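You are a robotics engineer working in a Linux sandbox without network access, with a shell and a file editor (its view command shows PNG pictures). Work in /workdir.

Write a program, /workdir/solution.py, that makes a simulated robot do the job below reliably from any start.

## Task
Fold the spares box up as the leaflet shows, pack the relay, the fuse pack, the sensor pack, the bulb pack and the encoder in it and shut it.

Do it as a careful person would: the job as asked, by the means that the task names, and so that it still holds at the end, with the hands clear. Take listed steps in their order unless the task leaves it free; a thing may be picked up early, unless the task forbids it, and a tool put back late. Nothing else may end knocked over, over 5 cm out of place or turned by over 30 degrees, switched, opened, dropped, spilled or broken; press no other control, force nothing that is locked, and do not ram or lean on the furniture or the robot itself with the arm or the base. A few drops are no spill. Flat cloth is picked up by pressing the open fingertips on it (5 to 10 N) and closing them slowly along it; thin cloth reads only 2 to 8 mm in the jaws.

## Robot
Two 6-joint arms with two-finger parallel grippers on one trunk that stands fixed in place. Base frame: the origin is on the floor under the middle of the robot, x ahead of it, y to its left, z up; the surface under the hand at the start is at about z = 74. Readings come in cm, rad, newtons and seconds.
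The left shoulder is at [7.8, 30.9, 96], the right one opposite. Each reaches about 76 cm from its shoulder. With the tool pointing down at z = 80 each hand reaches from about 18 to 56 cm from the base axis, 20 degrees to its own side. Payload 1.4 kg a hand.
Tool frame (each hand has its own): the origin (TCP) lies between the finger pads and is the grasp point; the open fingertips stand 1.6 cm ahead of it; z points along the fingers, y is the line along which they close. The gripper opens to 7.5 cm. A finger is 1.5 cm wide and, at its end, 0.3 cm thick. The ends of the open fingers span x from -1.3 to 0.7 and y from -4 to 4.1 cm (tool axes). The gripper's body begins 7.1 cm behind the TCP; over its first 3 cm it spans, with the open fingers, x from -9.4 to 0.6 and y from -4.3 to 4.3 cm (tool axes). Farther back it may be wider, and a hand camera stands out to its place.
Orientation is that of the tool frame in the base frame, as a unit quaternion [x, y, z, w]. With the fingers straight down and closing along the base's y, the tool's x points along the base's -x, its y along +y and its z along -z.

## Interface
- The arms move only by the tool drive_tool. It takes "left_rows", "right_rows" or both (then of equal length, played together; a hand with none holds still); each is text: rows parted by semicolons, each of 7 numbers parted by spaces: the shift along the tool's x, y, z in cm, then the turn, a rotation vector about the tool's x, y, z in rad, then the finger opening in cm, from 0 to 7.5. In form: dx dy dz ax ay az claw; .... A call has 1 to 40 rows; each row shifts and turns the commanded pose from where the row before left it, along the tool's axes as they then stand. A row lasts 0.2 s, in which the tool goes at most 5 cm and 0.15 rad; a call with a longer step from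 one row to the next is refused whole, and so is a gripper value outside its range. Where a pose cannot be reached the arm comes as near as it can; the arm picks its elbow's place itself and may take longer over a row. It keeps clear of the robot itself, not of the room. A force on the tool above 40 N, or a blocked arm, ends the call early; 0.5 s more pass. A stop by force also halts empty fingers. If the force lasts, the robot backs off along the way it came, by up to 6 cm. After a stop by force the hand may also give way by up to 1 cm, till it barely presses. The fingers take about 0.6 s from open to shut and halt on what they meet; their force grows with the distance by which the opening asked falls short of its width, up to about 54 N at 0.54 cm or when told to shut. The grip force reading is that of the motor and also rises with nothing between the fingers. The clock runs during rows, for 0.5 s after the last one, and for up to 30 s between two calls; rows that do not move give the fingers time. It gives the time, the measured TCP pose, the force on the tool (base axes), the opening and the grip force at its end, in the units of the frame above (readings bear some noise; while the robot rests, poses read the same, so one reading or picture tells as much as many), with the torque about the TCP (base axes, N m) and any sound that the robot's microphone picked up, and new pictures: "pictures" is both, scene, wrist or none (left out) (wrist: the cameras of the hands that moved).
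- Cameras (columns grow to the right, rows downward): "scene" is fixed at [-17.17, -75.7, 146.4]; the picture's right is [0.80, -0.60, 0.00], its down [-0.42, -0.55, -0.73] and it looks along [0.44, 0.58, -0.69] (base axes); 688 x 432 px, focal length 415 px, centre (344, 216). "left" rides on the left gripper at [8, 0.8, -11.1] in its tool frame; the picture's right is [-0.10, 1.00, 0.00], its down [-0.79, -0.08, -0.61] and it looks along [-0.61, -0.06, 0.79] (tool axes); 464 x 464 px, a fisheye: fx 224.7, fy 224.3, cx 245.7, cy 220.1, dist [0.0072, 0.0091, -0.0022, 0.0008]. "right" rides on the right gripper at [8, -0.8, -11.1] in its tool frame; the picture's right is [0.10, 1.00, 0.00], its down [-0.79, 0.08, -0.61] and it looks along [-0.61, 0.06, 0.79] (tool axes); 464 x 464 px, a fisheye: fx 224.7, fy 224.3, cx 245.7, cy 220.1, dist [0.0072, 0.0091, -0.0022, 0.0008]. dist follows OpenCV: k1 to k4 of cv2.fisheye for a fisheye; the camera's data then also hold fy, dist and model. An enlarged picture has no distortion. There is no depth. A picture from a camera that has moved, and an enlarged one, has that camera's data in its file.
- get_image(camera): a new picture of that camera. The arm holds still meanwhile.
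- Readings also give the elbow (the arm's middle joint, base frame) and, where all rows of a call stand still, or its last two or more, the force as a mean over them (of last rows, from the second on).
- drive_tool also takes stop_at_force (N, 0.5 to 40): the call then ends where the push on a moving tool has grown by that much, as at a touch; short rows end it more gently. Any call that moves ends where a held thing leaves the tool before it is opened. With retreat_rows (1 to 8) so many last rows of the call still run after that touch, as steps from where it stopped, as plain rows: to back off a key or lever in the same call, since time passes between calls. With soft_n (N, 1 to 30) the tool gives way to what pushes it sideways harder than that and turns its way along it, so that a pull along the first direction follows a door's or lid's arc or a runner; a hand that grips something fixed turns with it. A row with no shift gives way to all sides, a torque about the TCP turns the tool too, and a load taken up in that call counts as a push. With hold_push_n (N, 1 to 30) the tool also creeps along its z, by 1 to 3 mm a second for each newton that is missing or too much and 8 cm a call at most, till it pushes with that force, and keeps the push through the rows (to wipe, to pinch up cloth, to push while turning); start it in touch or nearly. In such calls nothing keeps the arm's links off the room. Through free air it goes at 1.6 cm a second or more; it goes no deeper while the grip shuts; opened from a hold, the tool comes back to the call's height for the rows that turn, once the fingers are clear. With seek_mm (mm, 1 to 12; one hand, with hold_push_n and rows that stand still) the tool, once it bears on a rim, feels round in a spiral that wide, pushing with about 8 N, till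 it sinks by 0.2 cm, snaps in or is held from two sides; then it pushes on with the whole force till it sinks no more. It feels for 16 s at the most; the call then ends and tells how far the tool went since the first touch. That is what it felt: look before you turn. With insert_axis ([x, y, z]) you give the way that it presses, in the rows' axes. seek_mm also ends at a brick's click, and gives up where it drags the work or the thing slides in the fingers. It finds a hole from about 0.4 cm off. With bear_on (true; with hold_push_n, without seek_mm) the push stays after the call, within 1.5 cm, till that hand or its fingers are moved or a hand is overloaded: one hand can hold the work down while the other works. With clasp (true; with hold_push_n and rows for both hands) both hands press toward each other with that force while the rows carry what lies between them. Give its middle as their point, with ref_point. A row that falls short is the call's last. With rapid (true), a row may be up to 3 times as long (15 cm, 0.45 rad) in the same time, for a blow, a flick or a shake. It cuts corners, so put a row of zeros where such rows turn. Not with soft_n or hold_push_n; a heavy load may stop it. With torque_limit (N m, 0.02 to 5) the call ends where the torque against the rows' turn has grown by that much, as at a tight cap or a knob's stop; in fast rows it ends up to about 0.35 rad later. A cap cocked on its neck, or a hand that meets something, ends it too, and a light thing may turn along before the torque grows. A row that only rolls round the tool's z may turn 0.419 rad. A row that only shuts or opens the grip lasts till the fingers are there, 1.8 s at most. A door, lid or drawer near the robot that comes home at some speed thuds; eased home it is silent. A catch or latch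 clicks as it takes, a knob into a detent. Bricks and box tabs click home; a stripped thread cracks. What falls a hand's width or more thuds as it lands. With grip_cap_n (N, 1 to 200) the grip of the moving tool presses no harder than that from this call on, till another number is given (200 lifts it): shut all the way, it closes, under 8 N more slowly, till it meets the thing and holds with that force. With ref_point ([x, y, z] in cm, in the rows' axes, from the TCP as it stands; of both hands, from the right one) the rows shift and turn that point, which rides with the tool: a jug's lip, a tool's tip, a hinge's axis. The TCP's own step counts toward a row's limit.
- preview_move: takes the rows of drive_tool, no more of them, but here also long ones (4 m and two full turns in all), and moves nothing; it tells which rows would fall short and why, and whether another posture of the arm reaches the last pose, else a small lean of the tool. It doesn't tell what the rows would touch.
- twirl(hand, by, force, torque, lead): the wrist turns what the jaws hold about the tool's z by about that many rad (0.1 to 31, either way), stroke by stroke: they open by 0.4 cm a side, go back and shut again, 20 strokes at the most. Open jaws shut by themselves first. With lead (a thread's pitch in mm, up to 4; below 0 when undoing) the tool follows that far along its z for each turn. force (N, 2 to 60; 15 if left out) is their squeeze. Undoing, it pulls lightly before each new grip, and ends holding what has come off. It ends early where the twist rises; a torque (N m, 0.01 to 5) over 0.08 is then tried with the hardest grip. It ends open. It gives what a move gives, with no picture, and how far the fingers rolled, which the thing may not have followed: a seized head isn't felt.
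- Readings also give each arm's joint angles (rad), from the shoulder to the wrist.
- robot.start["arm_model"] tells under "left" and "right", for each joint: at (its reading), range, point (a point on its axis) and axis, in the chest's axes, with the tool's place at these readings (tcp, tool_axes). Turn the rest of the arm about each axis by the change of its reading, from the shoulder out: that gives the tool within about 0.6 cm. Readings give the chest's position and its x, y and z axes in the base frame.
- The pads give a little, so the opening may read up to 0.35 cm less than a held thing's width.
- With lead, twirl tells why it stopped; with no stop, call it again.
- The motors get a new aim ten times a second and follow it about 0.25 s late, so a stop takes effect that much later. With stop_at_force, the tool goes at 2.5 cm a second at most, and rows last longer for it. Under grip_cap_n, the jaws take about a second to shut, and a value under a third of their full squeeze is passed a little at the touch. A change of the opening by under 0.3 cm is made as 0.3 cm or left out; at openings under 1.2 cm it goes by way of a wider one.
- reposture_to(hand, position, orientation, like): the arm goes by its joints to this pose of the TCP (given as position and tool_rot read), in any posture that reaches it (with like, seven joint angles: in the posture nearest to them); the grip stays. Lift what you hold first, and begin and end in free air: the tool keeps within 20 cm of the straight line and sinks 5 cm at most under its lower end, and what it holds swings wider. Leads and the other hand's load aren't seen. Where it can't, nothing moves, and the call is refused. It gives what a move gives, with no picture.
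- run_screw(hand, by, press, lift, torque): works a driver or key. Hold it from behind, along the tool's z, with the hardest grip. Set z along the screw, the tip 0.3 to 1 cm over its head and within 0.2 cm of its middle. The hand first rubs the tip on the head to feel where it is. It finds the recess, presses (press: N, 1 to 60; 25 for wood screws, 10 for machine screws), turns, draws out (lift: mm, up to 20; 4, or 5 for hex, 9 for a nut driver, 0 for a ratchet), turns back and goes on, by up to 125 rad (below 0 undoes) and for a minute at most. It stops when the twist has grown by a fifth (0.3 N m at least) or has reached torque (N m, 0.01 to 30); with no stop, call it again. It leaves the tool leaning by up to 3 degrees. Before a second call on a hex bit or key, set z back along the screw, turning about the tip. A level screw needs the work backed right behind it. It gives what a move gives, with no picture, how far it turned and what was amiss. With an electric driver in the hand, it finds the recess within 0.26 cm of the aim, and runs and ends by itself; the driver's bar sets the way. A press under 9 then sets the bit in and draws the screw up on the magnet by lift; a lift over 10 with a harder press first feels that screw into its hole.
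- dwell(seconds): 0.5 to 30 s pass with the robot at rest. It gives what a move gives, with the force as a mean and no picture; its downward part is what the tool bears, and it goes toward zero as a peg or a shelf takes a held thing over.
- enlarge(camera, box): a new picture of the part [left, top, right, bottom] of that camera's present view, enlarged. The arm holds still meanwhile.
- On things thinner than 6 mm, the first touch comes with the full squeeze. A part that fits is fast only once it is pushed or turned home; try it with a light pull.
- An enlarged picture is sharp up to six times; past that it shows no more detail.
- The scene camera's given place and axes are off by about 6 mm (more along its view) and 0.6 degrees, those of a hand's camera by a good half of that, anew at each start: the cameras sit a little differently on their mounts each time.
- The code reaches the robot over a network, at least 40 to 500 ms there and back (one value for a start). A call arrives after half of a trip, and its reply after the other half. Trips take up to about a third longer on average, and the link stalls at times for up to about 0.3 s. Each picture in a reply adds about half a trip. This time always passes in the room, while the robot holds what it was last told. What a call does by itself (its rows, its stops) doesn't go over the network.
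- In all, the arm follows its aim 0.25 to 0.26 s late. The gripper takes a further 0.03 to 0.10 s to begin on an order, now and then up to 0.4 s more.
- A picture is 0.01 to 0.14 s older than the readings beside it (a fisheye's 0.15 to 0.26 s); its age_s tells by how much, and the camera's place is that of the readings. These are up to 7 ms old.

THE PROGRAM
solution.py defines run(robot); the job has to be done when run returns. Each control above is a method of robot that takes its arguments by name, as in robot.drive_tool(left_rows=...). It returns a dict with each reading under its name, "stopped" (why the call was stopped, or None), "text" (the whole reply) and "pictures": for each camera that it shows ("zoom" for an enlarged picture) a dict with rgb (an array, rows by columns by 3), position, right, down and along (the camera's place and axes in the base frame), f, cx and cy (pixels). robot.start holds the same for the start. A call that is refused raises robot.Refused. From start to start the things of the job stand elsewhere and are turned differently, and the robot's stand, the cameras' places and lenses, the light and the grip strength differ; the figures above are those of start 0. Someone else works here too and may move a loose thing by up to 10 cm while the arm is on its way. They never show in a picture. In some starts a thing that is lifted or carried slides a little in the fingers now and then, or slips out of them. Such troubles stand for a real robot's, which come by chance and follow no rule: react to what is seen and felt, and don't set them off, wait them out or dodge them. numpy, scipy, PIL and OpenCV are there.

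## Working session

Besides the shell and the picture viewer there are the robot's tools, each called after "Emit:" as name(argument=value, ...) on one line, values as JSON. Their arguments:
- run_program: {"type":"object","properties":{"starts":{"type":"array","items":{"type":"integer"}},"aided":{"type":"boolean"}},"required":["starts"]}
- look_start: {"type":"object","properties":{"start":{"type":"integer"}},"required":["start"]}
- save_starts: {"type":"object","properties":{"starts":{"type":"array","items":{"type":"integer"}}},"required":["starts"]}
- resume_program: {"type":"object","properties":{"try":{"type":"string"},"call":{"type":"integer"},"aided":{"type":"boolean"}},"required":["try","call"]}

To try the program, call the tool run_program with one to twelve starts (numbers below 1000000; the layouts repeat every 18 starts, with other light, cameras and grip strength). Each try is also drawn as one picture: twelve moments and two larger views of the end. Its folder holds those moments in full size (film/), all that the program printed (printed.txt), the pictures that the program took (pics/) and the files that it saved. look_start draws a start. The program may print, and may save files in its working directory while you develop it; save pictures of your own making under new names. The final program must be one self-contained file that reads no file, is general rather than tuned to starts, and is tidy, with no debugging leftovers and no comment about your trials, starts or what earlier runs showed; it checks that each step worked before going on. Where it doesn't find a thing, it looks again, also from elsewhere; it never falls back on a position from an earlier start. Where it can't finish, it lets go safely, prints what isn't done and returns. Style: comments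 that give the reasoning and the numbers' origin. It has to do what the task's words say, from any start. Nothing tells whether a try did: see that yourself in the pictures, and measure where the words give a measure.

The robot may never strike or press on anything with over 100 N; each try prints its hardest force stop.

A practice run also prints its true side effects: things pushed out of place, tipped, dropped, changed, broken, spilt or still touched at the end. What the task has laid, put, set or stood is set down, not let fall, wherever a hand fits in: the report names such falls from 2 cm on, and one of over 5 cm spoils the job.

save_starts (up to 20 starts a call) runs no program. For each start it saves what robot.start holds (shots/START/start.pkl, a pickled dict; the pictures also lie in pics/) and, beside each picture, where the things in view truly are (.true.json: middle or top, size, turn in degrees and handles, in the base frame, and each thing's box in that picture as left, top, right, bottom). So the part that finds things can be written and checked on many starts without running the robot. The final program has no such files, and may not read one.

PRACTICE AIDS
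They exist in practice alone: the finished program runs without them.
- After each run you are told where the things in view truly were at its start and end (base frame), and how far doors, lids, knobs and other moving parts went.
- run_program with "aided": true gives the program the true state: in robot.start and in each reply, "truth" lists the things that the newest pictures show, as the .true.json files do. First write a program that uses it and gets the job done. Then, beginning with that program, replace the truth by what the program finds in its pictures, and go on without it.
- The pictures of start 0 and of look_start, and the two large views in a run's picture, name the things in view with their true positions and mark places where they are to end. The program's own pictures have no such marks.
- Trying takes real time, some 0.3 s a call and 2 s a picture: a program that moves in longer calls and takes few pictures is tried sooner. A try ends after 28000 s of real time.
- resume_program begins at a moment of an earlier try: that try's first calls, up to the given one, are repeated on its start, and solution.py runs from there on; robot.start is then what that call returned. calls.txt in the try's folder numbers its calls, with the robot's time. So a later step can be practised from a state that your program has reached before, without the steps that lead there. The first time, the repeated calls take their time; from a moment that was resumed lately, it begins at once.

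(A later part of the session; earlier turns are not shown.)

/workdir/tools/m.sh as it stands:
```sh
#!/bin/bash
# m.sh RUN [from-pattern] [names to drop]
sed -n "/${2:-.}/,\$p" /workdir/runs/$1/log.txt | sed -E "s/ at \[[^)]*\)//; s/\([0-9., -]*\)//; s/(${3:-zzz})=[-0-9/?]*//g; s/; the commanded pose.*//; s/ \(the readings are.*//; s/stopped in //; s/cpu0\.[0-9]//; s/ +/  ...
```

```bash
cd /workdir && grep -E "look\[(820|825|847) " runs/048_start4/log.txt | grep -o -E "(Rside|Lside|Lbe|Rbe)=[^ ]*" | tr '\n' ' '; echo; grep -E "look\[(563|576|708) " runs/048_start3/log.txt | grep -o -E "(Rside|Lside|Lbe|Rbe)=[^ ]*" | tr '\n' ' '; echo; grep -E "look\[(461|497) " runs/046_start17/log.txt | grep -o -E "(Rside|Lside|Lbe|Rbe|top|inner|front)=[^ ]*" | tr '\n' ' '; echo; tools/m.sh 048_start6 "packing" 'Rfe|Lfe|Rbe|Lbe|Rside|Lside|front|top|inner|Rtab|Ltab|flap|Rwing|Lwing|back' | cut -c1-150 | head -20; ls runs/048_start6/pics | tail -32 | grep png | tr '\n' ' '; sed -n '185,241p' src/d_see.py
```

```text
Rside=92/89 Rbe=82/78? Lside=93/90? Lbe=86/88? Rside=92/89 Rbe=82/78? Lside=93/90? Lbe=86/88? Rside=92/89? Rbe=90/78? Lside=93/88 Lbe=90/88? 
Rside=90/90 Rbe=87/86? Lside=90/89? Lbe=79/80? Rside=90/90? Rbe=90/86? Lside=90/89 Lbe=90/80? Rside=92/91 Rbe=90/90 Lside=91/89? Lbe=90/80? 
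front=89/90 top=89/88 inner=90/91 Rside=92/91 Rbe=100/100 Lside=90/90 Lbe=86/88? front=93/89 top=89/88 inner=90/91 Rside=90/90 Rbe=99/98 Lside=93/90? Lbe=86/88? 
===== packing the items
('Shut', 0, -42, 'right', -1, 15) ('Press', , 'left', 30, -16, -45) cost 4.8
carry sensor pack ('Carry', 'left', 0, 15, 3) [41.49 17.36] -> [ 29.49 -11.82]
 seen off by [0.09 0. ] -2
 width 2.97 tip [ 0.15 -0.33 0.16]
 look[553 1214s] l ok d [ 0.11 0.22 -0.09] -0.4 
 FAILED the sensor pack is not in sight
 look[603 1298s] r ok d [ 0.04 -0.13 0.06] 0.3 
y(item, *found, boxed=True)
 self.seek(item)
 raise Failed("the %s is not in sight" % item.name)
<run_path>.Failed: the sensor pack is not in sight

During handling of the above exception, another exception occurred:

 proceed(job,k);print('ALL DONE');builtins.print('ALL DONE',job.hands.clicks)
 step
 ("packing the items", lambda: (self.plan(*self.shutting), self.pack())),
 self.until(lambda: not hands.loose, once, lambda: (self.inspect, self.seek(moving[-1])), 10)
 review
665_right.png 667_right.png 669_right.png 671_right.png 673_right.png 675_right.png 677_right.png 680_left.png 683_right.png 686_left.png 688_left.png 692_right.png 695_left.png 697_left.png 699_left.png 701_left.png             if best is box:
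                break
            box = best
    return swung(view, box, ranges, 3)


def refine(view, box, lift, spread, reaches=(10, 6, 4, 3)):
    """Fine fit to the edges. `lift` (cm) and `spread` (degrees, for each crease) say how far the box may seem to be
    off the table and its creases off their known angles. Returns the box, the edge points that agree with it and
    the number that don't."""
    known = box.angles
    weight = 1 / np.r_[5, 5, lift, lift * 2, lift * 2, 15, spread[1:]] ** 2
    for reach in reaches:
        index, flat, n, seen, refuted = view.match(box, reach)
        if len(index) < 15:
            return box, None, refuted
        for _ in range(3):
            T = box.panels()
            p = apply(T[RIM_PANEL[index]], flat)
            miss = ((view.pixel(p) - seen) * n).sum(1)
            slope = np.stack([((view.pixel(p + .01 * e) - seen) * n).sum(1) - miss for e in np.eye(3)], 1) / .01
            axes = np.vstack([np.eye(3), rotate(T, AXIS)[1:]])
            pivots = np.vstack([np.tile(T[0, :3, 3], (3, 1)), apply(T, PIVOT)[1:]])
            swings = (np.cross(axes, p[:, None] - pivots) * slope[:, None]).sum(-1) * np.radians(1)
            J = np.c_[slope, swings * np.vstack([np.ones((3, len(p))), CARRIES[1:, RIM_PANEL[index]]]).T]
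            # Neighbouring points share their errors, so each counts as good to 2 pixels only.
            w = .25 / (1 + (3 * miss / reach) ** 2) ** 2
            off = np.r_[0, 0, T[0, 2, 3] - TABLE - CARD / 2, np.degrees([-T[0, 1, 2], T[0, 0, 2]]), 0, (box.angles - known)[1:]]
            x = -np.linalg.solve(J.T @ (J * w[:, None]) + np.diag(weight), J.T @ (w * miss) + weight * off)
            box = Box(pose(spin(np.radians(x[3:6])) @ T[0, :3, :3], T[0, :3, 3] + x[:3]), box.angles + np.r_[0, x[6:]])
    good = abs(miss) < 1.5
    return box, (index[good], flat[good], n[good], seen[good]), refuted + (~good).sum()


# The table is mapped in cells of 0.5 cm, over all that the arms can reach.
CELL, CORNER = 0.5, np.array([-10.0, -90.0])
GRID = np.stack([*np.meshgrid(*(c + CELL * np.arange(n) for c, n in zip(CORNER, (220, 320))), indexing="ij"),
                 np.full((220, 320), TABLE)], -1)


def lookup(field, points):
    cell = np.clip(np.round((points[..., :2] - CORNER) / CELL).astype(int), 0, np.array(field.shape) - 1)
    return field[cell[..., 0], cell[..., 1]]


def find_blank(views):
    """The flat blank: where its shape covers the most card and the least table, tried every cm and 4 degrees."""
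    seen = sum(sample(v.evidence, v.pixel(GRID[::2, ::2])) for v in views).astype(np.float32)
    best = -np.inf
    for yaw in range(0, 360, 4):
        shape = filled((73, 73), [(corners @ turn(Z, yaw)[:2, :2].T + 36)[:, ::-1] for corners in OUTLINE])
        # Card just outside the outline speaks against a place, too.
        score = cv2.filter2D(seen, -1, 2 * shape - cv2.dilate(shape, np.ones((5, 5))), borderType=cv2.BORDER_CONSTANT)
        cell = np.unravel_index(score.argmax(), score.shape)
        if score[cell] > best:
            best, box = score[cell], Box(pose(turn(Z, yaw), GRID[::2, ::2][cell] + CARD / 2 * Z))
    return box, best
```

```bash
cd /workdir && cat src/e_room.py | sed -n 1,84p; ls runs/048_start6/pics | grep png | awk -F_ '$1>605 && $1<630' | tr '\n' ' '; ls runs/048_start6/ | head -30 | tr '\n' ' '; sed -n '553,560p' runs/048_start6/calls.txt
```

```text
# ---------------------------------------------------------------------------------------------------- the items
# Length, width and height, measured on pictures. The encoder is round.
SIZES = {"relay": (3.6, 2.8, 2.2), "fuse pack": (5.5, 3, 1.8), "sensor pack": (6.6, 3, 2.2), "bulb pack": (4.8, 3.4, 2),
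         "encoder": (3.8, 3.8, 2.4)}


class Item:
    """A thing to pack; T is the pose of the middle of its foot."""

    def __init__(self, name, T=None):
        self.name, self.T, self.size = name, T, np.array(SIZES[name])
        self.bother = 1.2              # what a plan pays for having to carry this item out of its way
        grid = np.array(list(itertools.product(np.linspace(-1, 1, 7), np.linspace(-1, 1, 5), (0, 1, 2))))
        if name == "encoder":
            grid[:, :2] /= np.maximum(norm(grid[:, :2]), 1)[:, None]
        self.points = grid * self.size / 2

    def cloud(self):
        return apply(self.T, self.points)


def likeness(view, name):
    """Where the picture has this item's own colour, and how much each pixel speaks for the item (1) or for the table
    or card round it (-1). The packs have white labels; the encoder is dark grey, with glare and white print."""
    warm, green = view.warm, view.green
    colours = {"relay": (warm > .2) & (green > -.09), "fuse pack": (warm > .1) & (green < -.07),
               "sensor pack": warm < -.26, "bulb pack": green > .06}
    coloured = np.any(list(colours.values()), 0)
    # Shadows leave some half of the light round them. Where two colours meet, a thin band may look like table or card.
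    level = view.light / (cv2.medianBlur(np.clip(view.light, 1, 255).astype(np.uint8), 61))
    ground = sum(cv2.morphologyEx(np.uint8(mask & ~coloured & (level > .48)), cv2.MORPH_OPEN, np.ones((4, 4)))
                 for mask in (warm < -.08, warm > .045)) > 0
    own = colours.get(name, ~ground & ~coloured) & ~view.blind
    return own, (np.where(ground, -1, own | ~coloured & (name != "relay")) * ~view.blind).astype(np.float32)


def spot(view, name, wanted):
    """The places, among those that `wanted` allows, where the picture shows the item, with how well: up to 2 if the
    item's outline is full of it and has only table or card round it."""
    own, fits = likeness(view, name)
    item, cell, half = Item(name), .12, 70
    count, _, stats, middles = cv2.connectedComponentsWithStats(cv2.morphologyEx(own.astype(np.uint8), cv2.MORPH_CLOSE, np.ones((5, 5))))
    patch = np.stack([*np.meshgrid(*[cell * np.arange(-half, half + 1)] * 2), np.zeros((2 * half + 1,) * 2)], -1)
    found = []
    for k in range(1, count):
        ray = view.ray(middles[k])
        seed = view.at_height(ray, TABLE + item.size[2] / 2) - item.size[2] / 2 * Z
        scale = view.focal[0] / norm(seed - view.T[:3, 3])
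        share = stats[k, cv2.CC_STAT_AREA] / scale ** 2 / item.size[:2].prod()
        if ray[2] > -.35 or scale < 3 or not (.4 if name in ("relay", "encoder") else .06) < share < 2.2 or not wanted(seed):
            continue
        # The picture and the item's outline are both cast on the table, where a shift is all that is left to find.
        middle = view.at_height(ray, TABLE)
        px, best = view.pixel(middle + patch), (-np.inf,)
        seen = sample(fits, px)
        for yaws in ([0],) if name == "encoder" else (np.arange(0, 180, 12), np.arange(-8, 9, 2)):
            for yaw in yaws + (best[1] if len(best) > 1 else 0) * np.ones(1):
                cast = view.at_height(unit(apply(pose(turn(Z, yaw), seed), item.points) - view.T[:3, 3]), TABLE)
                shape = filled((101, 101), [cv2.convexHull(((cast - middle)[:, :2] / cell + 50).astype(np.float32))])
                ring = cv2.dilate(shape, np.ones((11, 11))) - shape
                score = cv2.matchTemplate(seen, shape / shape.sum() - ring / ring.sum(), cv2.TM_CCORR)
                _, top, _, (x, y) = cv2.minMaxLoc(score)
                if top > best[0]:
                    best = (top, yaw, x, y, shape)
        quality, yaw, x, y, shape = best
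        tint = (sample(own.astype(np.float32), px)[y:y + 101, x:x + 101] * shape).sum() / shape.sum()
        if quality > 1 and tint > (.45 if name in ("relay", "encoder") else .08):
            found.append((quality, scale, pose(turn(Z, yaw), seed + cell * np.array([x + 50 - half, y + 50 - half, 0]))))
    return found


def find_item(views, name, wanted, least):
    """The place that most pictures agree on, as the nearest of them shows it; None if none fits better than `least`."""
    found = [f for view in views for f in spot(view, name, wanted) if f[0] > least]
    if not found:
        return None
    places = np.array([T[:3, 3] for _, _, T in found])
    near = cdist(places, places) < 2.5
    group = near[(near @ [quality + .1 - least for quality, _, _ in found]).argmax()]
    return max(itertools.compress(found, group), key=lambda f: f[1] * (f[0] - 1))[2]


610_left.png 617_left.png 620_right.png 622_right.png 624_right.png 626_right.png 628_right.png calls.txt ck_139_s2.pkl ck_240_s3.pkl ck_334_s4.pkl ck_40_s1.pkl ck_445_s5.pkl ck_543_s6.pkl film film.png log.txt look_043.pkl look_053.pkl look_063.pkl look_073.pkl look_083.pkl look_085.pkl look_087.pkl look_096.pkl look_098.pkl look_106.pkl look_108.pkl look_116.pkl look_118.pkl look_129.pkl look_139.pkl look_144.pkl look_149.pkl look_163.pkl look_168.pkl look_171.pkl 553 1213.7 s drive_tool
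554 1215.0 s drive_tool
555 1215.7 s drive_tool
556 1216.9 s drive_tool
557 1218.3 s drive_tool
558 1219.6 s drive_tool
559 1220.6 s drive_tool
560 1221.4 s drive_tool
```

```bash
cd /workdir && python3 -c "
import cv2,numpy as np
a=[cv2.imread('runs/048_start6/pics/%s.png'%n) for n in ('617_left','620_right','622_right')]
cv2.imwrite('pics/a.png',np.hstack(a))"
```

```text
(no output)
```

View /workdir/pics/a.png

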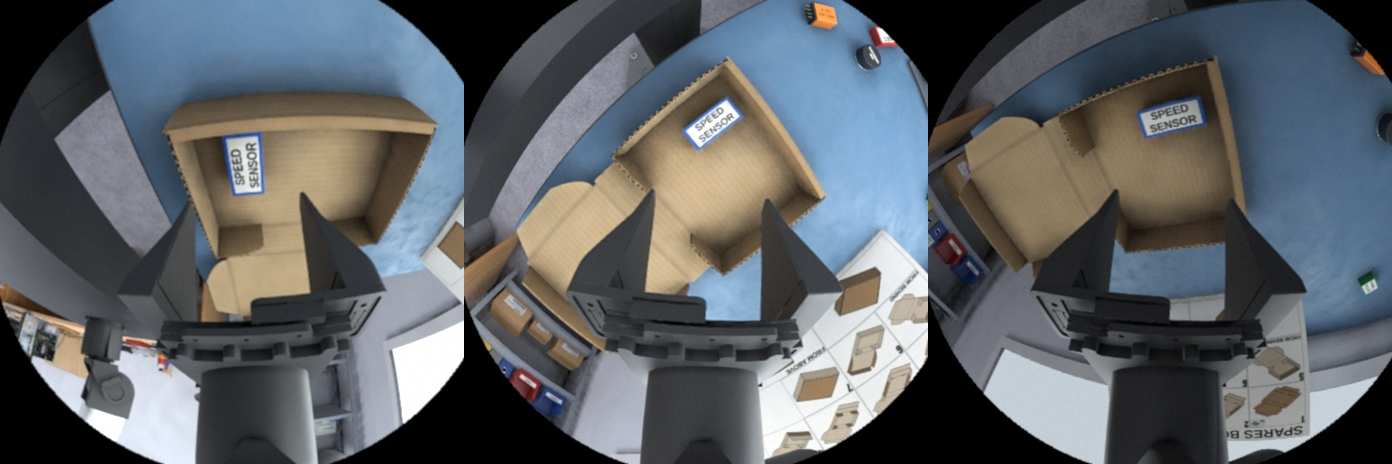

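```bash
cd /workdir; wc -l src/*.py; ls runs | tail -20; cat src/j_job.py
```

```text
   109 src/a_geom.py
   120 src/b_arm.py
   111 src/c_box.py
   241 src/d_see.py
   127 src/e_room.py
   243 src/f_hands.py
    78 src/g_survey.py
   259 src/h_ways.py
   200 src/i_plan.py
   669 src/j_job.py
    14 src/k_main.py
  2171 total
045_start4
045_start6
045_start9
046_start17
047_start0
047_start10
047_start12
047_start13
047_start14
047_start15
047_start16
047_start17
047_start2
047_start5
047_start7
047_start9
048_start1
048_start3
048_start4
048_start6


# ---------------------------------------------------------------------------------------------------- the job
# A crease that has been bent to some angle springs back to 55 % of what that angle exceeds 14 degrees by, or to 64 %
# if it was held there this long (s). So a wall has to go to about 150 degrees to stand upright by itself.
SETTING = 10
EARS = ["left back ear", "right back ear", "left front ear", "right front ear"]


class Job:
    def __init__(self, robot):
        self.hands = Hands(robot)
        self.planner = Planner(self.hands)
        self.packed = {}                   # the items in the box, by name, with their poses in its frame
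        self.tried = None                  # the key of the way that was chosen last

    @property
    def box(self):
        return self.hands.box

    def until(self, done, step, review, tries=6):
        """Repeats a step till it is done. When it fails, the hands draw back, `review` looks how things stand, and the
        way that failed counts as dearer from then on."""
        while not done():
            try:
                step()
            except Failed as failure:
                print("   FAILED", failure)  # dbg
                tries -= 1
                if not tries:
                    raise
                self.planner.spurned[self.tried] += 1
                self.hands.withdraw()
                review()

    # ------------------------------------------------------------------------------------------------ looking
    def look(self, h, ranges={}, slack=1.5, rival=None, sure=True):
        """Corrects the box's place, and the angles of the named creases within their ranges, from the hand's picture;
        or takes the angles of `rival`, if they fit better. Returns the view if the box's edges agree with the result
        and, if it has to be `sure`, with no other."""
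        view = self.hands.picture(h)
        for slack, least in ((slack, 25), (10, 50)):       # somebody may have moved the box by 10 cm
            box, free = search(view, self.box, slack, ranges), ranges
            if rival:
                other = search(view, self.box.bent(rival), slack, {})
                box, free = max((box, free), (other, {}), key=lambda fit: view.agreement(fit[0], True))
            # Creases that were never touched are flat; the others, and the ears of a standing wall, may have given a little.
            touched = abs(box.angles) + np.isin(NAMES, EARS) * box.angles[PARENT] > 1
            box, points, bad = refine(view, box, .1, np.where(np.isin(NAMES, ",".join(free).split(",")), 20, np.where(touched, 2, .01)))
            if points and len(points[0]) > least + bad:
                if sure and not decided(view, box, free):
                    return None
                self.hands.box = box
                return view
        return None

    def inspect(self, ranges={}, rival=None, eye=(0, 2, 27)):
        """Looks at the box from a viewpoint near `eye`, and from others if that shows nothing for sure."""
        used, points = [], apply(self.box.base, [(x, y, 3) for x in (-11, 11) for y in (-11, 0, 14)])
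        for names, ends in ranges.items():                 # the panels in question count most, wherever they may stand
            name = names.split(",")[-1]
            corners = np.insert(OUTLINE[NAMES.index(name)], 2, 0, 1)
            points = np.vstack([points] + [self.box.bent(dict.fromkeys(names.split(","), a)).point(name, corners) for a in ends])
        for sure in (True, True, False, False):
            h = self.hands.vantage(points, apply(self.box.base, eye), used)
            view = h and self.look(h, ranges, 3, rival, sure)
            if view:
                return self.notice(view)
            used += [self.hands.arm[h].camera(self.hands.joints(h))[:3, 3]] if h else []
            if not sure:
                ranges = {**{n: (40, 93) for n in SIDES if 40 < self.box[n] and self.box["front"] < 80}, **ranges}
        raise Failed("the box can't be made out")

    def sight(self, views, item, reach=np.inf, least=1.3, anywhere=False):
        """Corrects the item's place if the views show it within `reach` of where it was. Only at first may it be among
        what the map takes for things that have to stay."""
        room, others = self.hands.room, [other.T[:3, 3] for other in self.hands.loose if other is not item]
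        others += [apply(self.box.base, other.T[:3, 3]) for other in self.packed.values()]
        T = find_item(views, item.name, lambda p: (norm(p - item.T[:3, 3]) < reach and lookup(room.inland, p) > -1 and
                                                   (anywhere or lookup(room.to_things, p) > 0) and all(norm(p - o) > 2.5 for o in others)), least)
        if T is not None:                  # of the headings that look alike, the one nearest to the old one is kept
            change = wrapped(2 * (heading(T) - heading(item.T))) / 2 * (item.name != "encoder")
            item.T = pose(turn(Z, heading(item.T) + change), T[:3, 3])
        return T is not None

    def notice(self, view):
        """Keeps track of loose items that happen to be in plain sight, since somebody may move them."""
        for item in self.hands.loose:
            before = item.T
            if norm(before[:3, 3] - view.T[:3, 3]) < 45 and self.sight([view], item, 12, 1.45):
                if norm(item.T[:3, 3] - before[:3, 3]) < 2 or np.isfinite(self.box.hit(view.T[:3, 3], unit(item.T[None, :3, 3] - view.T[:3, 3]))).any():
                    item.T = before

    def seek(self, item, anywhere=False):
        """Looks for an item from over its last place, and then all over the table. Returns the views."""
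        hands, last, views = self.hands, item.T[:3, 3], []
        places = GRID[10::36, 10::36].reshape(-1, 3)
        places = places[lookup(hands.room.inland, places) > 3]
        for place in [last, last, *places[np.argsort(norm(places - last))]]:
            h = hands.vantage(place + 7 * np.array([X, -X, Y, -Y]), place + 26 * Z, [view.T[:3, 3] for view in views])
            views += [hands.picture(h)] if h else []
            if h and self.sight(views[-1:], item, least=1.3 if anywhere or item.name == "encoder" else 1.1, anywhere=anywhere):
                return views
        raise Failed("the %s is not in sight" % item.name)

    def take_stock(self):
        hands = self.hands
        views = survey(hands)
        for name in SIZES:
            item = Item(name, pose(p=apply(self.box.base, -20 * Y)))
            if not self.sight(views, item, anywhere=True):
                views += self.seek(item, anywhere=True)
            hands.loose.append(item)
        hands.room = Room(views, self.box, hands.loose)

    # ------------------------------------------------------------------------------------------------ getting there
    def plan(self, ways, holders=list):
        """A way for the step and one to hold the box for it. If there is no good one as things lie, the box is first
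        drawn to a better place, and items that are in the way are carried off."""
        hands, planner = self.hands, self.planner
        for final in (False, False, False, True):
            choices = ways(), holders()
            here = planner.choose(*choices, self.box.base[None], litter=hands.litter())
            # A way with upright hands, well inside their reach, costs about 3, and so does such a holder.
            safe = here and planner.footing(self.box.base) > planner.FOOTING
            if final or safe and here.cost < 4.5 + 3 * bool(here.holder):
                break
            bases, effort, grip = planner.places()
            there = planner.choose(*choices, bases, effort, allowed=lambda place: not place or grip(place))
            if not there or safe and here.cost < there.cost + 1:
                break
            goal, drawer = bases[there.place], grip(there.place) if there.place else None
            print("  plan: here %s there %.1f" % (here and round(here.cost, 1), there.cost), there.way.key)  # dbg
            self.clear([(w, goal) for w in (there.way, there.holder, drawer) if w] + [(drawer, self.box.base)] * bool(drawer),
                       planner.sweep(goal) if drawer else NOTHING)
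            if drawer:
                self.draw(drawer, goal)
        if not here:
            raise Failed("the hands can't get to the box")
        self.tried = here.way.key
        print(here.way.key, here.holder and here.holder.key, "cost %.1f" % here.cost)  # dbg
        return here.way, here.holder

    def hover(self, way, base, claw=None, alone=False):
        """Takes the hand to the first pose of its way. Tells whether that was far."""
        hands, h = self.hands, way.hand
        goal, claw = hands.arm[h].solve(base @ way.poses[0]), way.openings[0] if claw is None else claw
        far = norm(goal - hands.joints(h))
        if far > .05 or abs(claw - hands.claw[h]) > .1:
            hands.travel(h, goal, claw, alone, **{} if hands.carrier else {"grip_cap_n": 200})
        return far > .45

    def approach(self, way, second=None):
        """Brings the hand over its work, and the other hand over the `second` way's, and makes sure by a look that
        the box is still where these ways fit."""
        hands, ways = self.hands, [way, second] if second else [way]
        for again in (False, True):
            if not second:
                hands.park(OTHER[way.hand])
            far = [self.hover(w, self.box.base, alone=w is second) for w in ways]
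            if again or not any(far):
                return
            before, view = self.box.base, self.look(way.hand) or second and self.look(second.hand)
            self.notice(view) if view else self.inspect()
            if any(np.isinf(self.planner.costs([w], self.box.base[None], 0)) or self.planner.gap(w, self.box.base, hands.litter()) < -.8 for w in ways):
                raise Failed("the box or an item has been moved")
            if view and norm(self.box.base[:3, 3] - before[:3, 3]) < 1.5:
                return

    def bear(self, h, T, point, force, aside=np.zeros(3)):
        """Sets the hand down on the card before it pushes: the aim for a push lies well to one side of the spot.
        Returns the force that it bears with."""
        # The force is reckoned from the motors, so friction and a fast ramp can take it to the robot's limit of 40 N.
        for share in (1, .8, .65):
            push = np.outer([0, 0, .3, 1], aside) - np.outer([2, 2, .6 * force, force], share * Z)
            if not self.hands.follow(h, [T] * 4, push=(push, point), step=1.2):
                return share * force
        raise Failed("the %s hand can't bear on the card" % h)

    def grasp(self, way):
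        """Comes down astride a wall and shuts on it."""
        self.hands.settle(way.hand, self.box.base @ way.poses[1])
        self.hands.follow(way.hand, self.box.base @ blend(way.poses[1], way.poses[2], [.3, .6, 1, 1]), [3.5, 2, 0, 0], still=2)
        if not .1 < self.hands.opening(way.hand) < (1.5 if way.name == "front" else .7):
            raise Failed("the %s is not between the fingers" % way.name)

    def let_go(self, way):
        self.hands.follow(way.hand, self.box.base @ way.poses[::-1], way.openings[::-1], step=3)

    def draw(self, way, goal):
        """Draws the box to `goal` by one of its walls, held 0.4 cm high so that the hand can't press it on the table."""
        hands, h, self.tried = self.hands, way.hand, way.key
        print("draw", way.key, goal[:2, 3], "%.0f" % heading(goal))  # dbg
        before = self.box.base
        self.approach(way)
        base = self.box.base
        if norm(base[:3, 3] - before[:3, 3]) > 2 or cdist(hands.litter()[:, :2], self.planner.sweep(goal)[len(FACE):, :2]).min(initial=9) < .3:
            raise Failed("the box or an item has been moved")
        self.grasp(way)
        if not hands.follow(h, raised(blend(base, goal, np.linspace(0, 1, 7)) @ way.poses[2], .4), step=1.5):
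            hands.settle(h, goal @ way.poses[2])
        hands.box = Box(hands.pose(h) @ inv(way.poses[2]), self.box.angles).flat()
        hands.follow(h, self.box.base @ way.poses[[2, 1, 0]], [1.5, 5, 5], step=2.5)
        self.look(h, slack=3) or self.inspect()

    def both(self, ways, holders):
        """Plans a step for two hands, brings them to their places, and holds the box down with one of them."""
        hands = self.hands
        way, holder = self.plan(ways, holders)
        if holder is None:
            self.approach(way)
            return way, holder
        self.approach(holder, way)
        if isinstance(holder, Hold):
            self.grasp(holder)
            self.bear(holder.hand, self.box.base @ holder.poses[2], TIP, holder.force)
        else:
            # On the narrow top of the front wall, a push toward the lid keeps the fingers from sliding off outward.
            high = holder.stands[0, 2] > 1
            hands.settle(holder.hand, self.box.base @ raised(holder.poses[1], 1), within=.15 if high else .4)
            self.bear(holder.hand, self.box.base @ raised(holder.poses[1], -.2), holder.point, holder.force, 2.5 * high * self.box.base[:3, 1])
            print("     holder at", apply(inv(self.box.base) @ hands.pose(holder.hand), holder.point))  # dbg
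        self.look(way.hand)
        return way, holder

    def shove(self, way, first, last, stride, most, tries=4):
        """Pushes along the way's path against a crease. The arm yields by about 1 cm for every 2 N, so it goes by
        strides, and after each the push is corrected, by `most` N at most, for what the fingertip is off. Returns the
        angle that the tip has got to."""
        hands, h, base = self.hands, way.hand, self.box.base
        tips = apply(base @ way.path, way.points)
        goal, reached, forward, aside = first, first, 0.0, np.zeros(3)
        for _ in range(3 * (last - first) // stride + tries):
            part = np.r_[goal + 3:min(reached + stride, last):3, max(goal, min(reached + stride, last))]
            goal, ahead = part[-1], rotate(base, way.ahead[part])
            push = rotate(base, way.pushes[part]) + forward * ahead + aside
            if hands.follow(h, base @ way.path[part], way.claws[part], (push, way.points[part]), step=1.5):
                raise Failed("the %s hand was stopped at the %s" % (h, way.name))
            tip = apply(hands.pose(h), way.points[goal])
            reached = max(reached, norm(tips[:goal + 1] - tip).argmin())
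            lag, off = (tips[goal] - tip) @ ahead[-1], tips[reached] - tip
< truncated lines 275-442 >
...elf.inspect({"front": (0, 72), "top,inner": (0, 66)}, rolled, (0, -8, 26))

        def once():
            if self.box["front"] < 80:
                if self.box["front"] + self.box["top,inner"] < 19:     # a slight bend lets a finger under the strip's edge
                    self.fold(["top"], 23, 0, (-1, 0, 1), (49, 42))
                self.roll()
            elif len(presses) % 2 == 0:
                way, _ = self.both(lambda: combinations(Hold, name=["front"], station=[-2, 0, 2], force=[18.0], **Astride.CHOICES), list)
                presses.append(way)
                self.grasp(way)
                self.rock(way)
            else:
                presses.append(self.seat())
                self.planner.spurned[self.tried] += 1
            review()
            if self.box["front"] < 80:
                raise Failed("the front wall springs open")

        self.until(lambda: self.box["front"] >= 80 and (hands.clicks >= 2 or len(presses) > 5), once, review, 8)

    # ------------------------------------------------------------------------------------------------ the items
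    def carry(self, item, way, turned, goal, boxed=False):
        """Takes the item up and sets it down at `goal`, which moves along with the box if `boxed`."""
        hands, h, self.tried = self.hands, way.hand, way.key
        print("carry", item.name, way.key, item.T[:2, 3], "->", goal[:2, 3])  # dbg
        before = item.T
        hands.park(OTHER[h])
        self.hover(way, before @ turned)
        if not self.sight([hands.picture(h)], item, 13, 1.1):
            self.seek(item)
            hands.park(OTHER[h])
        source = item.T @ turned
        print("   seen off by", (inv(before) @ item.T)[:2, 3], "%.0f" % heading(inv(before) @ item.T), hands.robot.item(item))  # dbg
        if np.isinf(self.planner.costs([way], source[None], -3)) or self.planner.gap(way, source, hands.litter(item), self.box) < -.5:
            raise Failed("the %s has been moved" % item.name)
        if norm(hands.pose(h)[:3, 3] - (source @ way.poses[0])[:3, 3]) > 2.5:
            self.hover(way, source)
        hands.settle(h, source @ way.poses[1])
        hands.follow(h, source @ way.poses[2], push=(-Z, TIP), step=1.5)
        if apply(hands.pose(h), TIP)[2] > apply(source @ way.poses[2], TIP)[2] + 1:
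            raise Failed("a finger has landed on the %s" % item.name)
        hands.play(h, hands.aim[h], 0, still=1, grip_cap_n=20)
        width = hands.opening(h)
        print("   width %.2f" % width, "tip", apply(inv(source) @ hands.pose(h), TIP))  # dbg
        hands.loose.remove(item)
        hands.carrier = h
        try:
            held = lambda: hands.opening(h) > 1.2
            if held():
                hands.follow(h, source @ way.poses[[1, 0]], step=2.5)
            if held():
                self.hover(way, goal, 0)
            if held() and boxed:
                slot = inv(self.box.base) @ goal
                self.look(h)
                goal = self.box.base @ slot
            if held():
                hands.settle(h, goal @ way.poses[1], within=.3)
                hands.follow(h, raised(goal @ way.poses[2], -.1), push=(-2 * Z, TIP), step=1.5)
            if not held():
                raise Failed("the %s is not in the fingers" % item.name)
            if apply(hands.pose(h), TIP)[2] > apply(goal @ way.poses[2], TIP)[2] + 1.5:
                raise Failed("the %s has met something on its way down" % item.name)
            hands.play(h, hands.aim[h], hands.opening(h) + 1.1, still=2)
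            hands.carrier = None
        finally:
            under = hands.pose(h) @ inv(way.poses[2])
            item.T = pose(turn(Z, heading(under)), [*under[:2, 3], TABLE])
            hands.loose.append(item)
        hands.follow(h, goal @ way.poses[[1, 0]], step=2.5)
        hands.play(h, hands.aim[h], OPEN, grip_cap_n=200)
        if not self.sight([hands.picture(h)], item, 4, 1.1):
            self.seek(item)
        print("   put off by", (inv(goal) @ item.T)[:2, 3], hands.robot.item(item))  # dbg

    def rake(self, item):
        hands = self.hands
        cloud = np.vstack([self.box.cloud(), hands.litter(item)])
        # It goes 9 cm, best toward x = 42, the middle of the hands' reach, and to where there is room round it.
        shifts = 9 * turn(Z, np.arange(0, 360, 20.0))[:, 0]
        path = apply(item.T, shifts * np.array([.5, 1])[:, None, None])
        room = np.minimum(hands.room.gap(path), cKDTree(cloud).query(path)[0]) - item.size[0] / 2
        worth = np.minimum(room[1], 5) - abs(path[1, :, 0] - 42)
        ways = [way for k in np.argsort(-worth) if room[:, k].min() > 1
                for way in self.planner.ranked(combinations(Rake, hands.arm, item, shifts[k], **Rake.CHOICES), item.T, 2)[:40]]
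        # The balls that wrap the hand are a little generous, so a tight way is better than none.
        way = next((way for least in (.6, 0, -.6) for way in ways if self.planner.gap(way, item.T, hands.litter(item), self.box) > least), None)
        if way is None:
            raise Failed("the %s is out of reach" % item.name)
        h, self.tried, before = way.hand, way.key, item.T
        print("rake", item.name, way.key, item.T[:2, 3])  # dbg
        hands.park(OTHER[h])
        self.hover(way, item.T)
        self.sight([hands.picture(h)], item, 13, 1.1)
        if norm(item.T[:3, 3] - before[:3, 3]) > 3:
            raise Failed("the %s has been moved" % item.name)
        before = item.T
        print("   ", hands.robot.item(item))  # dbg
        hands.settle(h, before @ raised(way.poses[1], 1.2))
        self.bear(h, before @ way.poses[1], way.point, way.force)
        hands.follow(h, before @ blend(way.poses[1], way.poses[2], [.25, .5, .75, 1]), push=(-way.force * Z, way.point), step=1)
        hands.follow(h, before @ way.poses[2:], step=2)
        item.T = before @ pose(p=way.shift)
        self.sight([hands.picture(h)], item, 13, 1.1) or self.seek(item)
        print("   ", hands.robot.item(item))  # dbg
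        if norm(item.T[:3, 3] - before[:3, 3]) < 2:
            raise Failed("the %s does not come along" % item.name)

    def clear(self, uses, ground):
        """Carries items off that lie on this ground, or in the way of the hands in these uses (way, place of the box)."""
        balls = [self.hands.arm[way.hand].balls(self.hands.arm[way.hand].solve(base @ way.poses), way.openings) for way, base in uses]
        centres = np.vstack([ground] + [c.reshape(-1, 3) for c, _ in balls])
        radii = np.concatenate([np.ones(len(ground))] + [np.tile(r, len(c)) for c, r in balls])
        zone = centres[centres[:, 2] - radii < TABLE + 4]
        todo = lambda: [item for item in self.hands.loose if (cdist(item.cloud(), centres) - radii).min() < 1]
        moving = []

        def once():
            for item in todo():
                found = self.planner.transfer(item, *self.planner.spots(item, zone))
                if found:
                    moving.append(item)
                    return self.carry(item, *found)
            for item in todo():
                item.bother += 3
            raise Failed("the %s can't be got out of the way" % todo()[0].name)

        self.until(lambda: not todo() or len(moving) > 8, once, lambda: self.seek(moving[-1]) if moving else None, 3)

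    def slots(self, item):
        """The free ones of six places in the box, as poses in its frame. Items lie lengthwise from its front to its
        back, clear of where the lid's flap (y below -6.2) and its wings come down."""
        poses = pose(turn(Z, [[90], [-90]]), [(x, y, CARD / 2) for x in (-5, 0, 5) for y in (item.size[0] / 2 - 5.7, 6.9 - item.size[0] / 2)]).reshape(-1, 4, 4)
        taken = np.vstack([other.cloud() for other in self.packed.values()] + [apply(inv(self.box.base), self.hands.litter(item))])
        return poses[[cdist(apply(T, item.points)[:, :2], taken[:, :2]).min(initial=9) > .8 for T in poses]]

    def inside(self, item):
        return (abs(apply(inv(self.box.base), item.cloud())[:, :2] - (0, .7)) < (9.3, 7.7)).all()

    def stow(self, item):
        item.T = inv(self.box.base) @ item.T
        self.hands.loose.remove(item)
        self.packed[item.name] = item

    def pack(self):
        hands, planner, moving = self.hands, self.planner, []

        def once():
            moving.append(hands.loose[0])
            if len(moving) > 25:
                raise Failed("the %s does not get into the box" % moving[-1].name)
            for item in sorted(hands.loose, key=lambda item: -item.size[0]):
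                found = planner.transfer(item, self.box.base @ self.slots(item), boxed=True)
                if found:
                    moving[-1] = item
                    self.carry(item, *found, boxed=True)
                    if not self.inside(item):
                        raise Failed("the %s does not lie in the box" % item.name)
                    return self.stow(item)
                if self.inside(item):          # it has slipped into the box, to where no grip fits
                    return self.stow(item)
            # No grip suits both an item and the box: the item goes by way of a place where one does, or is raked to one.
            item = moving[-1]
            found = planner.by_way(item, self.box.base @ self.slots(item))
            self.carry(item, *found) if found else self.rake(item)

        self.until(lambda: not hands.loose, once, lambda: (self.inspect(), self.seek(moving[-1])), 10)

    # ------------------------------------------------------------------------------------------------ the lid
    def edge(self):
        """Where the middle of the lid's front edge is, in the box's frame."""
        return apply(inv(self.box.base), self.box.point("lid", PIVOT[NAMES.index("flap")]))

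    def raise_lid(self):
        """Leaves the lid's edge high enough for a finger to get under it, with the hand clear of the table."""
        hands, review = self.hands, lambda: self.inspect({"back": (0, 45)}, eye=(14, 10, 26))

        def once():
            way, holder = self.both(lambda: combinations(Raise, self.box, name=["flap", "right wing", "left wing"], station=[-2, 0, 2], **Astride.CHOICES),
                                    lambda: self.planner.grips(force=16.0, height=2.9, stations=(-4, -2)))
            h, base = way.hand, self.box.base
            self.grasp(way)
            self.shove(way, 0, len(way.path) - 1, 12, 8)
            hands.wait(SETTING)
            hands.follow(h, base @ way.rest, step=1.5)
            here = hands.pose(h)
            hands.follow(h, [here, here, here @ pose(p=-7 * Z)], [3, 5, 5], step=2)
            hands.box = self.box.bent({"back": 22})
            self.let_go(holder)
            review()
            if self.edge()[2] < 4.8:
                raise Failed("the lid does not stay up")

        self.until(lambda: self.edge()[2] >= 4.8, once, review)

    def shutting(self):
        """The ways to shut the lid, and to hold the box for that by the top of its front wall."""
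        ways = lambda: combinations(Shut, self.box, station=[-2.5, 0, 2.5], tilt=[-42, -34, -26], **Astride.CHOICES)
        return ways, lambda: self.pins([(x, -7.82, 4.85) for x in (-2.5, 0, 2.5)], 10) if ways()[0].shared else []

    def tuck(self, way):
        """The outer finger presses the lid down lightly while the inner one pushes the flap in, step by step, till
        the lid drops: then the flap is behind the front wall."""
        hands, h, base = self.hands, way.hand, self.box.base
        hands.follow(h, base @ [way.tuck(way.NEAR + 1, 6.6), way.tuck(way.NEAR + 2, 5.9)], [6.6, 5.9], step=1, still=1, grip_cap_n=8)
        for opening, force in ((5.9, 1), (5.55, 3), (5.2, 4), (4.85, 5), (4.5, 5), (4.15, 5), (3.8, 6)):
            hands.follow(h, base @ way.tuck(way.LANDS, opening), opening, (-force * Z, way.finger(opening, 1)), step=1, still=1)
            self.tell(way, "tuck %.1f" % opening)  # dbg
            if apply(inv(base) @ hands.pose(h), way.finger(hands.opening(h), 1))[2] < way.tips[np.searchsorted(way.angles, way.LANDS), 2] - .3:
                break
        else:
            raise Failed("the lid's flap does not go in")
        opening = hands.opening(h) + 1.2
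        hands.follow(h, base @ way.tuck(80, opening), opening, (-3 * Z, way.finger(opening, 1)), step=1)
        for lid, force in ((84, 2), (90, 2), (90, 6)):
            hands.follow(h, base @ way.path[np.searchsorted(way.angles, lid)], OPEN, (-force * Z, way.finger(OPEN, 1)), step=1, still=1)
            self.tell(way, "pressed %d" % force)  # dbg
        hands.wait(3)
        hands.follow(h, base @ [raised(way.path[-1], up) for up in (0, 2, 8)], step=1.5, grip_cap_n=200)

    def shut(self):
        hands, shut = self.hands, lambda: self.edge()[1] < -6 and self.edge()[2] < 5.9
        review = lambda: self.inspect({"back": (10, 92), "lid": (0, 92)}, {"back": 90, "lid": 90}, (15, -6, 24))

        def once():
            way, holder = self.both(*self.shutting())
            h, (alone, near) = way.hand, np.searchsorted(way.angles, [way.ALONE, way.NEAR])
            if holder:
                self.push_up(way)
                self.shove(way, way.bent, alone, 12, 3)
                hands.box = self.box.bent({"back": 90, "lid": way.ALONE, EARS[0]: 90, EARS[1]: 90})
                self.let_go(holder)
                hands.follow(holder.hand, self.box.base @ holder.poses[0] @ pose(p=-6 * Z), step=3)
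                hands.travel(holder.hand, PARKED[holder.hand], alone=True)
                self.look(h, {"lid": (35, 65)}, 2)
                self.shove(way, alone, near, 6, 3, tries=1)
                hands.box = self.box.bent({"lid": way.NEAR})
            for _ in range(2):
                self.look(h, {"lid": (55, 80)}, 1)
                hands.settle(h, self.box.base @ way.tuck(way.NEAR, OPEN), within=.2)
            self.tell(way, "tilted")  # dbg
            self.tuck(way)
            hands.box = self.box.bent({"back": 90, "lid": 90})
            review()
            if not shut():
                raise Failed("the lid does not stay shut")

        self.until(shut, once, review)

    def steps(self):
        """The leaflet's steps in their order, with the packing before the last."""
        return [("finding the blank and the items", self.take_stock),
                ("folding the sides up", lambda: self.fold(SIDES, 80, 149)),
                ("turning the ears in", self.fold_ears),
                ("raising the front wall and locking it over the ears", self.close_front),
                ("folding the lid's wings and flap up", lambda: self.fold(["right wing", "left wing", "flap"], 83, 156)),
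                ("raising the lid", self.raise_lid),
                # With the box already where the lid can be shut, it need not be drawn about full.
                ("packing the items", lambda: (self.plan(*self.shutting()), self.pack())),
                ("shutting the lid", self.shut)]
```

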